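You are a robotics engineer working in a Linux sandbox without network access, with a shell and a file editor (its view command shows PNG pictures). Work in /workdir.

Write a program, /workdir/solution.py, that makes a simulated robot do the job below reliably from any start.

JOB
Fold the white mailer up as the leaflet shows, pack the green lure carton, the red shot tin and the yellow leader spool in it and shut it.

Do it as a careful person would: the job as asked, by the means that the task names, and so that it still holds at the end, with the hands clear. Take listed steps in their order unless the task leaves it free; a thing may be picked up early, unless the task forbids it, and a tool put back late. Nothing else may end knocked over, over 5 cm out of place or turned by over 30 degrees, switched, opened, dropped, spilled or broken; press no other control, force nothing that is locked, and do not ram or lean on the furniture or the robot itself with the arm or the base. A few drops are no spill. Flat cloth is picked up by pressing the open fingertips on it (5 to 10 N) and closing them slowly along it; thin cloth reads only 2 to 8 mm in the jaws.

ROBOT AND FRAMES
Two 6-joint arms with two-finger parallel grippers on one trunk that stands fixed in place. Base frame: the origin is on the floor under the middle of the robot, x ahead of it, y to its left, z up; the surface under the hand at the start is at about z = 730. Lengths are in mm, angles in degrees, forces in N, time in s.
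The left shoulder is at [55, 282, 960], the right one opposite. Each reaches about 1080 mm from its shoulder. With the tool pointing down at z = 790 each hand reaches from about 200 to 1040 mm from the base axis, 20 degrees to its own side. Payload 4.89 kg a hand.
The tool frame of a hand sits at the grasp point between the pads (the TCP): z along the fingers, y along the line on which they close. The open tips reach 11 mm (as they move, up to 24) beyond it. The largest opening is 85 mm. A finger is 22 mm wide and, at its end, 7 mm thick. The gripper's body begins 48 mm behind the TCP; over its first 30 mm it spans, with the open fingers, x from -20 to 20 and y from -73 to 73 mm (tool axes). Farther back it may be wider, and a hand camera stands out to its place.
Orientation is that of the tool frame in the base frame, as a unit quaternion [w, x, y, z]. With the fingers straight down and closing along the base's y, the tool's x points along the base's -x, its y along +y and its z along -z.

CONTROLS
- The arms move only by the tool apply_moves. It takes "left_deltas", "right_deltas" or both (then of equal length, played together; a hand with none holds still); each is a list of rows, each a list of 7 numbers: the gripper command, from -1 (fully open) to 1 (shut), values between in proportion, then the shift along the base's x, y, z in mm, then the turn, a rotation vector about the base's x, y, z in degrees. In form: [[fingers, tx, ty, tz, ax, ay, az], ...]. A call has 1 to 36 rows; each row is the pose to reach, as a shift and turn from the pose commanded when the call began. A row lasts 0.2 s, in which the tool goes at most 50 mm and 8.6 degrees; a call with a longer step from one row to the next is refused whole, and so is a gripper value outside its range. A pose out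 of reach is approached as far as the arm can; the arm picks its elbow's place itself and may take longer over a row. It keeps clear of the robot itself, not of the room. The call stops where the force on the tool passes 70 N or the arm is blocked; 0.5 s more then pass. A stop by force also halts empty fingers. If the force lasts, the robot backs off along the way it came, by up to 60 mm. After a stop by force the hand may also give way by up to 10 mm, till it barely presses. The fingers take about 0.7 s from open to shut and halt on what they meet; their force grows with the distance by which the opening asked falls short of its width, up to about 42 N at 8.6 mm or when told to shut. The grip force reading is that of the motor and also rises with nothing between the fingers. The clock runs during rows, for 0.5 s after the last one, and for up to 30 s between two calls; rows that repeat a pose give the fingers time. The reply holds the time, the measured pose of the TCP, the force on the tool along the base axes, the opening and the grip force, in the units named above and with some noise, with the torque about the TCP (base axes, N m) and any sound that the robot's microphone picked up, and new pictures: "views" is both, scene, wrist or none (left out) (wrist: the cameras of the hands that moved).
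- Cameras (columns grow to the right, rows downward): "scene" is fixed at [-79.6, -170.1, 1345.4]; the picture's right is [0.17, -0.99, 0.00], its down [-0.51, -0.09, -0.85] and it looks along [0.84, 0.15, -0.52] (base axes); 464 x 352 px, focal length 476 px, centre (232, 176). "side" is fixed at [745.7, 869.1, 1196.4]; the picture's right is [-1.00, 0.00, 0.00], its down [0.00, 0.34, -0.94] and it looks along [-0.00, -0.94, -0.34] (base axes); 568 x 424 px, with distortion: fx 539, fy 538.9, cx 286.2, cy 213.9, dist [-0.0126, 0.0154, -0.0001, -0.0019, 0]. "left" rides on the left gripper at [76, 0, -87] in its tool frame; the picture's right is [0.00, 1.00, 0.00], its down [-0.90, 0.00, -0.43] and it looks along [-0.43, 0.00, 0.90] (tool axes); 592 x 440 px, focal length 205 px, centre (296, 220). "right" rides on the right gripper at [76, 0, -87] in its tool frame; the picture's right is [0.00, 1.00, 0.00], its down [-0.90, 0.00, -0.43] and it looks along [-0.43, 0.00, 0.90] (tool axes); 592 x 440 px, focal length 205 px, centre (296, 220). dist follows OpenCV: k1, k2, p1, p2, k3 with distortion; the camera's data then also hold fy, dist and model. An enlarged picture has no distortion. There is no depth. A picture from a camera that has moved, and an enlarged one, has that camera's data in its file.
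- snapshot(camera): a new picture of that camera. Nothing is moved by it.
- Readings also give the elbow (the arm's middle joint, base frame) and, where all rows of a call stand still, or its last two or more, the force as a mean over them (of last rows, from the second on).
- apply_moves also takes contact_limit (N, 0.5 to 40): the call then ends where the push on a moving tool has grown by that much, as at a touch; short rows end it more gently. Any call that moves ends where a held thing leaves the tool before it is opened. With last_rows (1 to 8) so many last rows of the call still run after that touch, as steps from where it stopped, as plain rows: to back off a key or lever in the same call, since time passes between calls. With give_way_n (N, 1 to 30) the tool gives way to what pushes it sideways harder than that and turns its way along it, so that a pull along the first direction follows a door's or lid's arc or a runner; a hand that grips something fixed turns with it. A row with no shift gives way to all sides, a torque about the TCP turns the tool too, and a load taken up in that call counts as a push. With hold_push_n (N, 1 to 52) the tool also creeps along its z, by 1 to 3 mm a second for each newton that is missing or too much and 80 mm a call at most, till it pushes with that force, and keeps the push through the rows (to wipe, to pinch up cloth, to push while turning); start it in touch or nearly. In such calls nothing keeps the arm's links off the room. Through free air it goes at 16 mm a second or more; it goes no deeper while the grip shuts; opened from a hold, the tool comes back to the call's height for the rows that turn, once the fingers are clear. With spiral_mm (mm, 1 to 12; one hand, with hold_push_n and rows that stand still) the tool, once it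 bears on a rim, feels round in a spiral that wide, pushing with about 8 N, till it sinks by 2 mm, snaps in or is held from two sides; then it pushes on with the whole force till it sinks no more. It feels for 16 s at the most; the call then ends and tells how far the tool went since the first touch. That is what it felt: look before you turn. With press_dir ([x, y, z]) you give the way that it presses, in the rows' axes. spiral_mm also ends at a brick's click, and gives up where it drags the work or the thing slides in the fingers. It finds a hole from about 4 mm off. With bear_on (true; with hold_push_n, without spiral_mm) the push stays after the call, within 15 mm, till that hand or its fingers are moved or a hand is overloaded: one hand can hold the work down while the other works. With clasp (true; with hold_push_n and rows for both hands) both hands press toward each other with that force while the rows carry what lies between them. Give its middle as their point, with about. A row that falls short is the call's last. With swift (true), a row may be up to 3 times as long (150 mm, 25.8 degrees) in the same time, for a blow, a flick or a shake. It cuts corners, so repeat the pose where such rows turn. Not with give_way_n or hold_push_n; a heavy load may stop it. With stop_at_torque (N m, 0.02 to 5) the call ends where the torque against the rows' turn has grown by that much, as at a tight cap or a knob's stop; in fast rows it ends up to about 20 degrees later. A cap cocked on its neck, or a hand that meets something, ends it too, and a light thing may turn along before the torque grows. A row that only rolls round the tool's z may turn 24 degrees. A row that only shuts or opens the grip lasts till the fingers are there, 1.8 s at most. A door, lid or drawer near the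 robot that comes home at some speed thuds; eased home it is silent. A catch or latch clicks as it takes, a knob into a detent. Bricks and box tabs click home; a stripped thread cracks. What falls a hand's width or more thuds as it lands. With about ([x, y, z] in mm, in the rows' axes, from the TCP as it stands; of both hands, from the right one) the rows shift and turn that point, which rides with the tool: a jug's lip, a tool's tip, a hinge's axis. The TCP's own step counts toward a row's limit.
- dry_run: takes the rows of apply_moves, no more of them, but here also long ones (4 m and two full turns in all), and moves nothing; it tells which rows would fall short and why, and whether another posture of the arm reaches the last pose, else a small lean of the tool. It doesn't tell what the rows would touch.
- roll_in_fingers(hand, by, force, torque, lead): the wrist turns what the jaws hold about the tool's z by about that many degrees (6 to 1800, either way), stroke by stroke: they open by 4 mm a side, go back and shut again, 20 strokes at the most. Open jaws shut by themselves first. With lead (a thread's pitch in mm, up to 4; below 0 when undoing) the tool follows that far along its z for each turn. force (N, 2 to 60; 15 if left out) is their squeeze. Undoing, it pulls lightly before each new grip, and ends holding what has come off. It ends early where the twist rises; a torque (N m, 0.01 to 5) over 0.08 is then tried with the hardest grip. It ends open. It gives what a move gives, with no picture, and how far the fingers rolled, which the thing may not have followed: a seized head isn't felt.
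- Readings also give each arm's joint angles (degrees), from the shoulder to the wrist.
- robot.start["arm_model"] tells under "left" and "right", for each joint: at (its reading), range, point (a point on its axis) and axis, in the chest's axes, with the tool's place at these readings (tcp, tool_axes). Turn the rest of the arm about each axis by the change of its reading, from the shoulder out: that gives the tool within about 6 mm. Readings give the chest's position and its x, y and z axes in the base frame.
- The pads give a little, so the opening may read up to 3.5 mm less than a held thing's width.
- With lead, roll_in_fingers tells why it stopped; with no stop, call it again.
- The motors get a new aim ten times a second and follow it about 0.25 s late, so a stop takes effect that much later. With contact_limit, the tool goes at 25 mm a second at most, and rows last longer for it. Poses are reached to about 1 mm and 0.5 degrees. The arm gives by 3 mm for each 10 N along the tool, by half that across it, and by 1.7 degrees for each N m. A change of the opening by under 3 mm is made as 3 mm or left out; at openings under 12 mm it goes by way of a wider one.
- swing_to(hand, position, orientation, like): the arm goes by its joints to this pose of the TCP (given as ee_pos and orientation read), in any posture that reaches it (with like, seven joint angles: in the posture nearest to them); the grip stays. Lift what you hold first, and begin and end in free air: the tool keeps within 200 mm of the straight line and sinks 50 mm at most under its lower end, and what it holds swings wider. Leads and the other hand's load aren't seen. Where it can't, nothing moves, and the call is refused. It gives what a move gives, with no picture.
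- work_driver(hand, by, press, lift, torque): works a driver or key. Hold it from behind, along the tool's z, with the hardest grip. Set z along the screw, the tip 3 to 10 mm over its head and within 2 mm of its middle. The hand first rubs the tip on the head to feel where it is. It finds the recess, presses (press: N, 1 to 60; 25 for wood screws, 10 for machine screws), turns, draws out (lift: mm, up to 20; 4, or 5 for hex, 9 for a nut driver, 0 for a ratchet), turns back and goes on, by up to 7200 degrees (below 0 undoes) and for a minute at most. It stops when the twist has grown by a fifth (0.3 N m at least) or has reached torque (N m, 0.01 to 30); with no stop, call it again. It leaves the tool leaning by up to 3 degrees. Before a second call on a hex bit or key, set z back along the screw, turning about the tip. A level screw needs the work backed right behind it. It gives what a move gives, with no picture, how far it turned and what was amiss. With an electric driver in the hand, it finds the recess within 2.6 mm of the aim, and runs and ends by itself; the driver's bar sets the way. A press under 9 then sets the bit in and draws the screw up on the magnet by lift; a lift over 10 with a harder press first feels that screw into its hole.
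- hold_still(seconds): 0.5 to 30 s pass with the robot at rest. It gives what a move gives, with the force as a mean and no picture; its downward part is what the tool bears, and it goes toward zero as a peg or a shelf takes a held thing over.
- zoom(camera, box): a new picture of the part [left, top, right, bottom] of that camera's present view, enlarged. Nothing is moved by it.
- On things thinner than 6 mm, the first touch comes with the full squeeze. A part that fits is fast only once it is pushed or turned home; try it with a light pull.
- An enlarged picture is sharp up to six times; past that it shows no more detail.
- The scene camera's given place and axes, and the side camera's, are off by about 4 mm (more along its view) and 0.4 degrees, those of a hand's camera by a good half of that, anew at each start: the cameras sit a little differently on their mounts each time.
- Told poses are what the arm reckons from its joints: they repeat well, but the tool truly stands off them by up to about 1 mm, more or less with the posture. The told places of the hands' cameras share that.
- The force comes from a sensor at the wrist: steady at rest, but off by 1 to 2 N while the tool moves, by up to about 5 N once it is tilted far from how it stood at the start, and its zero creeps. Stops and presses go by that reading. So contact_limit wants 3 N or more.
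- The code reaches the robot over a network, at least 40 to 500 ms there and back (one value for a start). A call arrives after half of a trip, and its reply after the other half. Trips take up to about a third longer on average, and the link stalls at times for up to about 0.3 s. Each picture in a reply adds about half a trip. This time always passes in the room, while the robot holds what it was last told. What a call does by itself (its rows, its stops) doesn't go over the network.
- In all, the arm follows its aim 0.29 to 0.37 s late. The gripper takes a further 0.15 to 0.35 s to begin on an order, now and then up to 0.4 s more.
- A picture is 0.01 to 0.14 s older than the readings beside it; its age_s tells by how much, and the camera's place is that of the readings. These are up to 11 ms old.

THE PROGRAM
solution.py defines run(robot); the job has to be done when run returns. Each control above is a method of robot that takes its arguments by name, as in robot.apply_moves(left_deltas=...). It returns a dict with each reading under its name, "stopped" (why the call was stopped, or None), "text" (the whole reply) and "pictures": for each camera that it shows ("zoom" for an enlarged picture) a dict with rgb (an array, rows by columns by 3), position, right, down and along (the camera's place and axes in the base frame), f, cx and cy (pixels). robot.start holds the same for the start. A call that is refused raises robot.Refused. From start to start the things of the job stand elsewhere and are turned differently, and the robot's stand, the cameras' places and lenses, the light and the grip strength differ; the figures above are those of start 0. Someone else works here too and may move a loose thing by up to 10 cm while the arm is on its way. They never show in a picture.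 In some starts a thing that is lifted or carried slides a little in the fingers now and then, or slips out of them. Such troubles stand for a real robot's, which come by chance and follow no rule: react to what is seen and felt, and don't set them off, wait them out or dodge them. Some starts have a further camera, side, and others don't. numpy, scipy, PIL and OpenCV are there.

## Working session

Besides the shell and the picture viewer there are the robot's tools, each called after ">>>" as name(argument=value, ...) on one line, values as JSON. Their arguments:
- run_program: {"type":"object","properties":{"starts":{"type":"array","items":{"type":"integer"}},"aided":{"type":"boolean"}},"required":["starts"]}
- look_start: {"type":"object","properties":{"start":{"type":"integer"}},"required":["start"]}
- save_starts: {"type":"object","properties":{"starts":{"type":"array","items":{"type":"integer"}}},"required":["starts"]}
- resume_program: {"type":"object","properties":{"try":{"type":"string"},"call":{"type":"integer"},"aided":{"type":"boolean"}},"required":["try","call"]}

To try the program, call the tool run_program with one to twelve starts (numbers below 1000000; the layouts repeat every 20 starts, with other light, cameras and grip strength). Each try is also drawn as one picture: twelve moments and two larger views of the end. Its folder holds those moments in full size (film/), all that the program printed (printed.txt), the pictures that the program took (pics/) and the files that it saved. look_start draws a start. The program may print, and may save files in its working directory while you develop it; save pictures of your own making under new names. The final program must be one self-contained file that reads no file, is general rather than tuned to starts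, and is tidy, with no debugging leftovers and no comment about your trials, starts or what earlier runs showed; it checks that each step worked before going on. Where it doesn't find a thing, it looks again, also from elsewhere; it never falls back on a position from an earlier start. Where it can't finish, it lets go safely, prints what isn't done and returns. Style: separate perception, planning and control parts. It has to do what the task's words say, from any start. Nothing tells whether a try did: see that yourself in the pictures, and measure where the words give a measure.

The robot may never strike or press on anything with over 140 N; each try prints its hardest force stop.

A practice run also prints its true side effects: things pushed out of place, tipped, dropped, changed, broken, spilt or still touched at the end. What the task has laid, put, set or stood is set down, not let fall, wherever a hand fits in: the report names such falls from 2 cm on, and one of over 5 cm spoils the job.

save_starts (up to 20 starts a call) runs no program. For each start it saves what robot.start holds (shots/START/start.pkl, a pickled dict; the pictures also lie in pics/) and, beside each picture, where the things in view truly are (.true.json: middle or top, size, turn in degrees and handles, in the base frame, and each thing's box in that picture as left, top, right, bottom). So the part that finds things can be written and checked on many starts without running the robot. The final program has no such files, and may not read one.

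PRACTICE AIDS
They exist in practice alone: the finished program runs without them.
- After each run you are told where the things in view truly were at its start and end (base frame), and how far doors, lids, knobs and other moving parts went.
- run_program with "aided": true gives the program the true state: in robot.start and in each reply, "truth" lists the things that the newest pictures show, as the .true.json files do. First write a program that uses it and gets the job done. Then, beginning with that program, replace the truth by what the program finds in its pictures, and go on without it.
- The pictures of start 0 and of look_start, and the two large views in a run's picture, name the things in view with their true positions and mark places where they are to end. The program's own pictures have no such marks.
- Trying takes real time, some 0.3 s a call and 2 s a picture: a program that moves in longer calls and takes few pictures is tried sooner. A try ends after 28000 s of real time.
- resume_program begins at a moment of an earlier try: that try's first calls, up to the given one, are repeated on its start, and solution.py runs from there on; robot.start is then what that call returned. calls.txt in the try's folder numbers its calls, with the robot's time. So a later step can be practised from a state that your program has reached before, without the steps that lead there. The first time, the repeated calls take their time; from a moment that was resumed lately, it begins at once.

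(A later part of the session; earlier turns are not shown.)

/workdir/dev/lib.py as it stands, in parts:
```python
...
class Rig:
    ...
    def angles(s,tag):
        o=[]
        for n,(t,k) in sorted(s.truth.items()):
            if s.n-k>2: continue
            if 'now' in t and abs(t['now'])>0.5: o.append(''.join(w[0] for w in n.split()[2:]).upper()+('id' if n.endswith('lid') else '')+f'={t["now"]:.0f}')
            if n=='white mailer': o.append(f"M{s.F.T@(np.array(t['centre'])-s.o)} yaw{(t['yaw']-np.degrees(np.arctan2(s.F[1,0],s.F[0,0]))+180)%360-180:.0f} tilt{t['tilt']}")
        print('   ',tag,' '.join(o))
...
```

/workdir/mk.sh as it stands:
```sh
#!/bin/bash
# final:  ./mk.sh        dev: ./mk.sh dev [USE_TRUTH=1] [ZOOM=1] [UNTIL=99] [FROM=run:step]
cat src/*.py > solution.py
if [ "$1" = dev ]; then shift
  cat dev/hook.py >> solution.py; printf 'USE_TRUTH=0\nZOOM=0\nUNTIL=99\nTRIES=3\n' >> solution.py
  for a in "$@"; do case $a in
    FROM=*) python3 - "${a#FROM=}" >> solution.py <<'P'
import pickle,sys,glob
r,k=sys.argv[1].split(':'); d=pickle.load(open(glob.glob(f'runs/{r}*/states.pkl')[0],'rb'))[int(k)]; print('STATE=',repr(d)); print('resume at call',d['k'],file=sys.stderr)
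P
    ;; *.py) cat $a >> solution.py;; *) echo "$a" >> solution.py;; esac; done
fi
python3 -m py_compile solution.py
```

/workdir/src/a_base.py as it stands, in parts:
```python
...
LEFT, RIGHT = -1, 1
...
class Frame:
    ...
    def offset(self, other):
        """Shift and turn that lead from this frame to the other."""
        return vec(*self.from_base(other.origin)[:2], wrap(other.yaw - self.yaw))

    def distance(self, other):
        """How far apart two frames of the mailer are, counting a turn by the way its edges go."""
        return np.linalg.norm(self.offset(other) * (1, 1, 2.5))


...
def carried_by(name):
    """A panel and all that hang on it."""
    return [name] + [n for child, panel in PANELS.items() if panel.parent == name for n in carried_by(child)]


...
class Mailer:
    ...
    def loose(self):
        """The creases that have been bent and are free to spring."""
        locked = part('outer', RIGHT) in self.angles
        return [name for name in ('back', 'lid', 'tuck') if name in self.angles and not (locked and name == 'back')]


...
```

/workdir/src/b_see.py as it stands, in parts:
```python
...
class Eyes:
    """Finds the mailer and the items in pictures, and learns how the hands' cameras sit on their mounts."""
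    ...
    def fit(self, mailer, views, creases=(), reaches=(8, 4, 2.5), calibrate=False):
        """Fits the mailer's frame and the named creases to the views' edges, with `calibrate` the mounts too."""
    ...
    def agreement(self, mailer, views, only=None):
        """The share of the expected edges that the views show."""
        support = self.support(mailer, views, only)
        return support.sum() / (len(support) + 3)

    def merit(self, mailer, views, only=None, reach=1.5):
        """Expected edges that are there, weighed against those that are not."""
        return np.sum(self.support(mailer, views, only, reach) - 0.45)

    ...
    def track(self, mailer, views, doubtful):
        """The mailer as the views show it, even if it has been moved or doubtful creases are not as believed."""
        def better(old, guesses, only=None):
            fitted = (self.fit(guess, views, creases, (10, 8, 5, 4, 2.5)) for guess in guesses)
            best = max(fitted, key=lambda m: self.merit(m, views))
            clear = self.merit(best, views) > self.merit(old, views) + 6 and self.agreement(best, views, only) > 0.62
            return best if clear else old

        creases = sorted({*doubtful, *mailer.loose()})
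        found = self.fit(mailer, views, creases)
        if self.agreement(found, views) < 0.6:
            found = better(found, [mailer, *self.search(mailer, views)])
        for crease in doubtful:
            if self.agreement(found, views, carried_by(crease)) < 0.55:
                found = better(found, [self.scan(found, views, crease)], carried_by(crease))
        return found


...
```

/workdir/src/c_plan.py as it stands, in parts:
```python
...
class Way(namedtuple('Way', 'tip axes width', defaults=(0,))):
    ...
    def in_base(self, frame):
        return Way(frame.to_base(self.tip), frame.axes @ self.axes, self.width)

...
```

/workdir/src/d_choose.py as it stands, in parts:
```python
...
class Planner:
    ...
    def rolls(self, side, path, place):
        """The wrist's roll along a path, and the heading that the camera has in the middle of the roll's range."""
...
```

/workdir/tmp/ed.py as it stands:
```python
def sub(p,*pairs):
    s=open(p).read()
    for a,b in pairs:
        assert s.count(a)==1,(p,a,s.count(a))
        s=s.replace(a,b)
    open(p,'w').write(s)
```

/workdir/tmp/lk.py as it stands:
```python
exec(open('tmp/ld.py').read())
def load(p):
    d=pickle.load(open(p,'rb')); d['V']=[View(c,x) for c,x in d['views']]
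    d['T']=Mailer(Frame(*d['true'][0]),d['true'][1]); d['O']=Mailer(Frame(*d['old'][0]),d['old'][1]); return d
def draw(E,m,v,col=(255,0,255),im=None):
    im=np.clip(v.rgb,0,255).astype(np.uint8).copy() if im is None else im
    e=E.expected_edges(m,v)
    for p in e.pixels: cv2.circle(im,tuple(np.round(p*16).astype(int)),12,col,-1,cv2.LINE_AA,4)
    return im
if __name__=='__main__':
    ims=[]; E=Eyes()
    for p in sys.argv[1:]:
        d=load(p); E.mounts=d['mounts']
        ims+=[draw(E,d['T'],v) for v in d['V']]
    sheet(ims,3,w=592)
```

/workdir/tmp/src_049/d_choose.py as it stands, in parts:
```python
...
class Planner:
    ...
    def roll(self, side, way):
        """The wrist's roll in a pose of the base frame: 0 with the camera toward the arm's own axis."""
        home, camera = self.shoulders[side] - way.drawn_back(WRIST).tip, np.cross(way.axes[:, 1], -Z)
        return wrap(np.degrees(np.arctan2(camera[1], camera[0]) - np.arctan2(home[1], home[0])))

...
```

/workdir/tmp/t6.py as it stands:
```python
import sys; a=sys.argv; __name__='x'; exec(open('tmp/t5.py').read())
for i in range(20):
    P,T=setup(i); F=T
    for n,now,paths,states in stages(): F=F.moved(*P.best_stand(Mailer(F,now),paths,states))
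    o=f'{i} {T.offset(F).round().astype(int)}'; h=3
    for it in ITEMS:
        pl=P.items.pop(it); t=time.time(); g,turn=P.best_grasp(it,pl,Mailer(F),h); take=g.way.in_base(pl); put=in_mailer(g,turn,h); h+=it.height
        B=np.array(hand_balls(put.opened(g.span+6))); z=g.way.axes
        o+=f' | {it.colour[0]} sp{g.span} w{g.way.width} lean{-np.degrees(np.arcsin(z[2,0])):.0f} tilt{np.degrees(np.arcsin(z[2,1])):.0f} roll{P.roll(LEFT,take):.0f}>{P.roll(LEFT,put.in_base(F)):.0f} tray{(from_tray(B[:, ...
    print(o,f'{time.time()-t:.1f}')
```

```bash
cd /workdir; cat > tmp/v6.py <<'E'
__name__='x'; exec(open('tmp/lk.py').read())
E=Eyes()
def short(n): return ''.join(w[0] for w in n.split()).upper() if ' ' in n else n[:2]
for p in sorted(glob.glob('runs/04[79]_start*/look*.pkl')):
    d=load(p); E.mounts=d['mounts']; O,T,V=d['O'],d['T'],d['V'][:2]; st=d['step']
    if O.angles.get('lid',0)>30 and 'shut' not in st: O.angles['lid']=-37; O.angles['back']=88
    cr=tuple(c for c in d['creases'] if 'ear' in c and 'ears' in st or 'wing' in c or c=='front' or (c=='back' and 'back' in st) or (c=='lid' and ('raising the back' in st or 'shut' in st or 'wing' in st)))
    if 'wing' in st and cr==('lid',): cr+=('left wing','right wing')
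    elif 'wing' in st: O.angles['back']=91; O.angles['lid']-=2
    m=E.track(O,V,cr); e=T.frame.offset(m.frame)
    ag=[E.agreement(m,V,carried_by(c)) for c in cr]
    bad=T.frame.distance(m.frame)>3.3 or any(abs(m.angles[c]-d['seen'][c])>4 for c in {*cr,*O.loose()} if c in d['seen']) or min(ag+[1])<0.5 or any(abs(m.angles[c]-O.angles.get(c,0))>12 for c in cr)
    if bad: print(p[7:-4],st[-14:],e,' '.join(f'{short(c)}{m.angles[c]:.0f}({d["seen"].get(c,np.nan):.0f})' for c in sorted({*cr,*O.loose()})),np.round(ag,2).tolist(),f'a{E.agreement(m,V):.2f}')
E
time python3 tmp/v6.py; python3 tmp/t6.py 2>&1 | tail -22 | cut -c1-200
```

```text
7_start0/look051 the right ears [-0.1  1.5  0.1] ba88(88) li-41(nan) RBE92(-14) RFE-0(0) [0.02, 0.85] a0.75
7_start11/look038  the back wall [2.1 0.  0.1] ba83(83) li-30(-37) [0.84, 0.72] a0.88
7_start18/look080  the back wall [ 1.7 -0.2  0.1] ba82(83) li-28(-37) [0.77, 0.64] a0.82
7_start18/look083 the right ears [ 2.3 -0.4  0.3] ba82(82) li-26(-37) [] a0.83
7_start6/look064 changing hands [ 1.5 -0.2 -0.6] li-43(-38) [] a0.83
7_start6/look068  the left ears [ 2.  -0.  -0.6] li-44(-38) [] a0.81
7_start6/look101 en lure carton [ 0.4  0.6 -0.4] li-48(-43) [] a0.80
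9_start0/look067  the left ears [-1.1  0.8  0.3] li-33(-38) [] a0.73
9_start0/look179 utting the lid [-1.1 -2.4 -1. ] li94(nan) tu90(nan) [0.92] a0.84
9_start15/look047 the right ears [-0.4 -0.1 -0.4] ba84(80) li-34(nan) RBE92(92) RFE90(90) [0.89, 0.65] a0.84
9_start15/look150  the left wing [-2.1 -2.5 -1. ] LW96(94) li2(2) [0.82] a0.83
9_start15/look165 utting the lid [-0.7 -2.8 -0.8] li7(6) tu54(nan) [0.87] a0.72
9_start18/look065  the back wall [ 1.9 -0.1  0.2] ba85(87) li-32(-39) [0.71, 0.67] a0.78
9_start18/look068 the right ears [ 1.7 -0.7  0.3] ba86(86) li-34(-39) [] a0.82
9_start18/look113 the tray ready [-0.3  1.5  0.3] li-34(-39) [] a0.77
9_start3/look144  the left wing [-1.5 -2.1 -1.1] LW1(1) li-36(-37) RW-2(1) [0.92, 0.91, 0.72] a0.75
9_start3/look152  the left wing [-2.8 -1.8 -0.8] LW95(94) li2(2) [0.9] a0.79
9_start3/look167 utting the lid [-0.5 -5.5 -0.2] li7(6) tu55(nan) [0.88] a0.59
Traceback (most recent call last):
  File "/workdir/tmp/t6.py", line 9, in <module>
    o+=f' | {it.colour[0]} sp{g.span} w{g.way.width} lean{-np.degrees(np.arcsin(z[2,0])):.0f} tilt{np.degrees(np.arcsin(z[2,1])):.0f} roll{P.roll(LEFT,take):.0f}>{P.roll(LEFT,put.in_base(F)):.0f} tray
                                                                                                                                           ^^^^^^
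AttributeError: 'Planner' object has no attribute 'roll'. Did you mean: 'rolls'?
real	0m14.440s
user	0m13.759s
sys	0m0.429s
```

```bash
cd /workdir; python3 - <<'E'
exec(open('tmp/ed.py').read())
sub('src/b_see.py',("""        def better(old, guesses, only=None):
            fitted = (self.fit(guess, views, creases, (10, 8, 5, 4, 2.5)) for guess in guesses)
            best = max(fitted, key=lambda m: self.merit(m, views))
            clear = self.merit(best, views) > self.merit(old, views) + 6 and self.agreement(best, views, only) > 0.62
            return best if clear else old
""","""        def better(old, guesses, only=None, lead=0.1):
            fitted = (self.fit(guess, views, creases, (10, 8, 5, 4, 2.5)) for guess in guesses)
            best = max(fitted, key=lambda m: self.merit(m, views))
            clear = self.agreement(best, views, only) > self.agreement(old, views, only) + lead
            return best if clear and self.merit(best, views) > self.merit(old, views) + 6 else old
"""),("carried_by(crease))\n        return found","carried_by(crease), 0.3)\n        return found"))
s=open('tmp/t6.py').read()
s=s.replace("P.roll(LEFT,take)","P.rolls(LEFT,[take],np.asarray)[0][0]").replace("P.roll(LEFT,put.in_base(F))","P.rolls(LEFT,[put],F.to_base)[0][0]"); open('tmp/t6.py','w').write(s)
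E
python3 tmp/v6.py | head -2; python3 tmp/t6.py 2>&1 | tail -22 | cut -c1-220; ./mk.sh dev TRIES=2
```

```text
7_start0/look051 the right ears [-0.2  1.5  0.1] ba88(88) li-41(nan) RBE-13(-14) RFE-0(0) [0.63, 0.85] a0.83
7_start11/look038  the back wall [2.1 0.  0.1] ba83(83) li-30(-37) [0.84, 0.72] a0.88
6 [ 58 -44   0] | g sp36 w62 lean-0 tilt0 roll-41>-111 tray-1 | r sp44 w70 lean-0 tilt0 roll31>69 tray2 | y sp52 w78 lean-0 tilt0 roll-56>29 tray11 1.1
7 [  28 -100   -3] | g sp36 w62 lean-0 tilt0 roll-52>-101 tray-1 | r sp44 w70 lean8 tilt0 roll-31>-104 tray2 | y sp52 w78 lean-0 tilt0 roll-3>-1 tray30 1.0
   table? [831.6 475.2]
8 [  -2 -102    0] | g sp36 w62 lean8 tilt0 roll6>87 tray-0 | r sp44 w70 lean-0 tilt0 roll93>84 tray2 | y sp52 w78 lean-0 tilt0 roll74>104 tray10 1.0
9 [ -7 -19 -10] | g sp36 w62 lean-0 tilt0 roll-147>-102 tray-1 | r sp44 w70 lean-0 tilt0 roll91>78 tray2 | y sp52 w78 lean-0 tilt0 roll-83>-82 tray10 1.1
   table? [834.4 472.3]
10 [ 21 -86   7] | g sp36 w62 lean-0 tilt0 roll-3>79 tray-1 | r sp44 w70 lean-0 tilt0 roll24>79 tray2 | y sp52 w78 lean-0 tilt0 roll-78>-41 tray18 1.2
   table? [823.1 466.7]
11 [ 23 -55  19] | g sp36 w62 lean-0 tilt0 roll-80>-96 tray-1 | r sp44 w70 lean-0 tilt0 roll-66>-96 tray2 | y sp52 w78 lean16 tilt0 roll-50>-82 tray7 1.0
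12 [-67   6 -19] | g sp36 w62 lean-0 tilt0 roll1>73 tray-1 | r sp44 w70 lean-0 tilt0 roll-12>73 tray2 | y sp52 w78 lean-0 tilt0 roll-20>-27 tray30 1.0
13 [ -2 -16   0] | g sp36 w62 lean-16 tilt0 roll-122>-111 tray-1 | r sp44 w70 lean-0 tilt0 roll-125>-116 tray2 | y sp52 w78 lean-0 tilt0 roll92>64 tray8 1.0
   table? [837.7 478.6]
14 [  0 -80   0] | g sp36 w62 lean-0 tilt0 roll-9>-99 tray-1 | r sp44 w70 lean-0 tilt0 roll-24>-99 tray2 | y sp52 w78 lean-0 tilt0 roll57>-19 tray30 1.0
   table? [835.7 492.2]
15 [ -6 -66   0] | g sp36 w62 lean-0 tilt0 roll77>88 tray-1 | r sp64 w85 lean24 tilt0 roll8>-2 tray9 | y sp52 w78 lean-0 tilt0 roll94>108 tray10 1.0
16 [-30 -65  18] | g sp36 w62 lean-0 tilt0 roll74>80 tray-1 | r sp44 w70 lean-0 tilt0 roll111>80 tray2 | y sp52 w78 lean-0 tilt0 roll149>60 tray10 1.0
   table? [830.5 459.5]
17 [-21 -13 -11] | g sp36 w62 lean-0 tilt0 roll148>78 tray-1 | r sp44 w70 lean-0 tilt0 roll4>78 tray2 | y sp52 w78 lean-0 tilt0 roll-33>-102 tray8 1.0
   table? [891.3 433.4]
18 [117 172 -22] | g sp36 w62 lean-0 tilt0 roll-67>-102 tray-1 | r sp44 w70 lean-0 tilt0 roll88>78 tray2 | y sp52 w78 lean-0 tilt0 roll90>138 tray8 1.0
   table? [851.4 469.5]
19 [-38 -82 -11] | g sp36 w62 lean-0 tilt0 roll11>73 tray-1 | r sp44 w70 lean-0 tilt0 roll-45>-107 tray2 | y sp52 w78 lean-0 tilt0 roll-77>-87 tray10 1.0
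```

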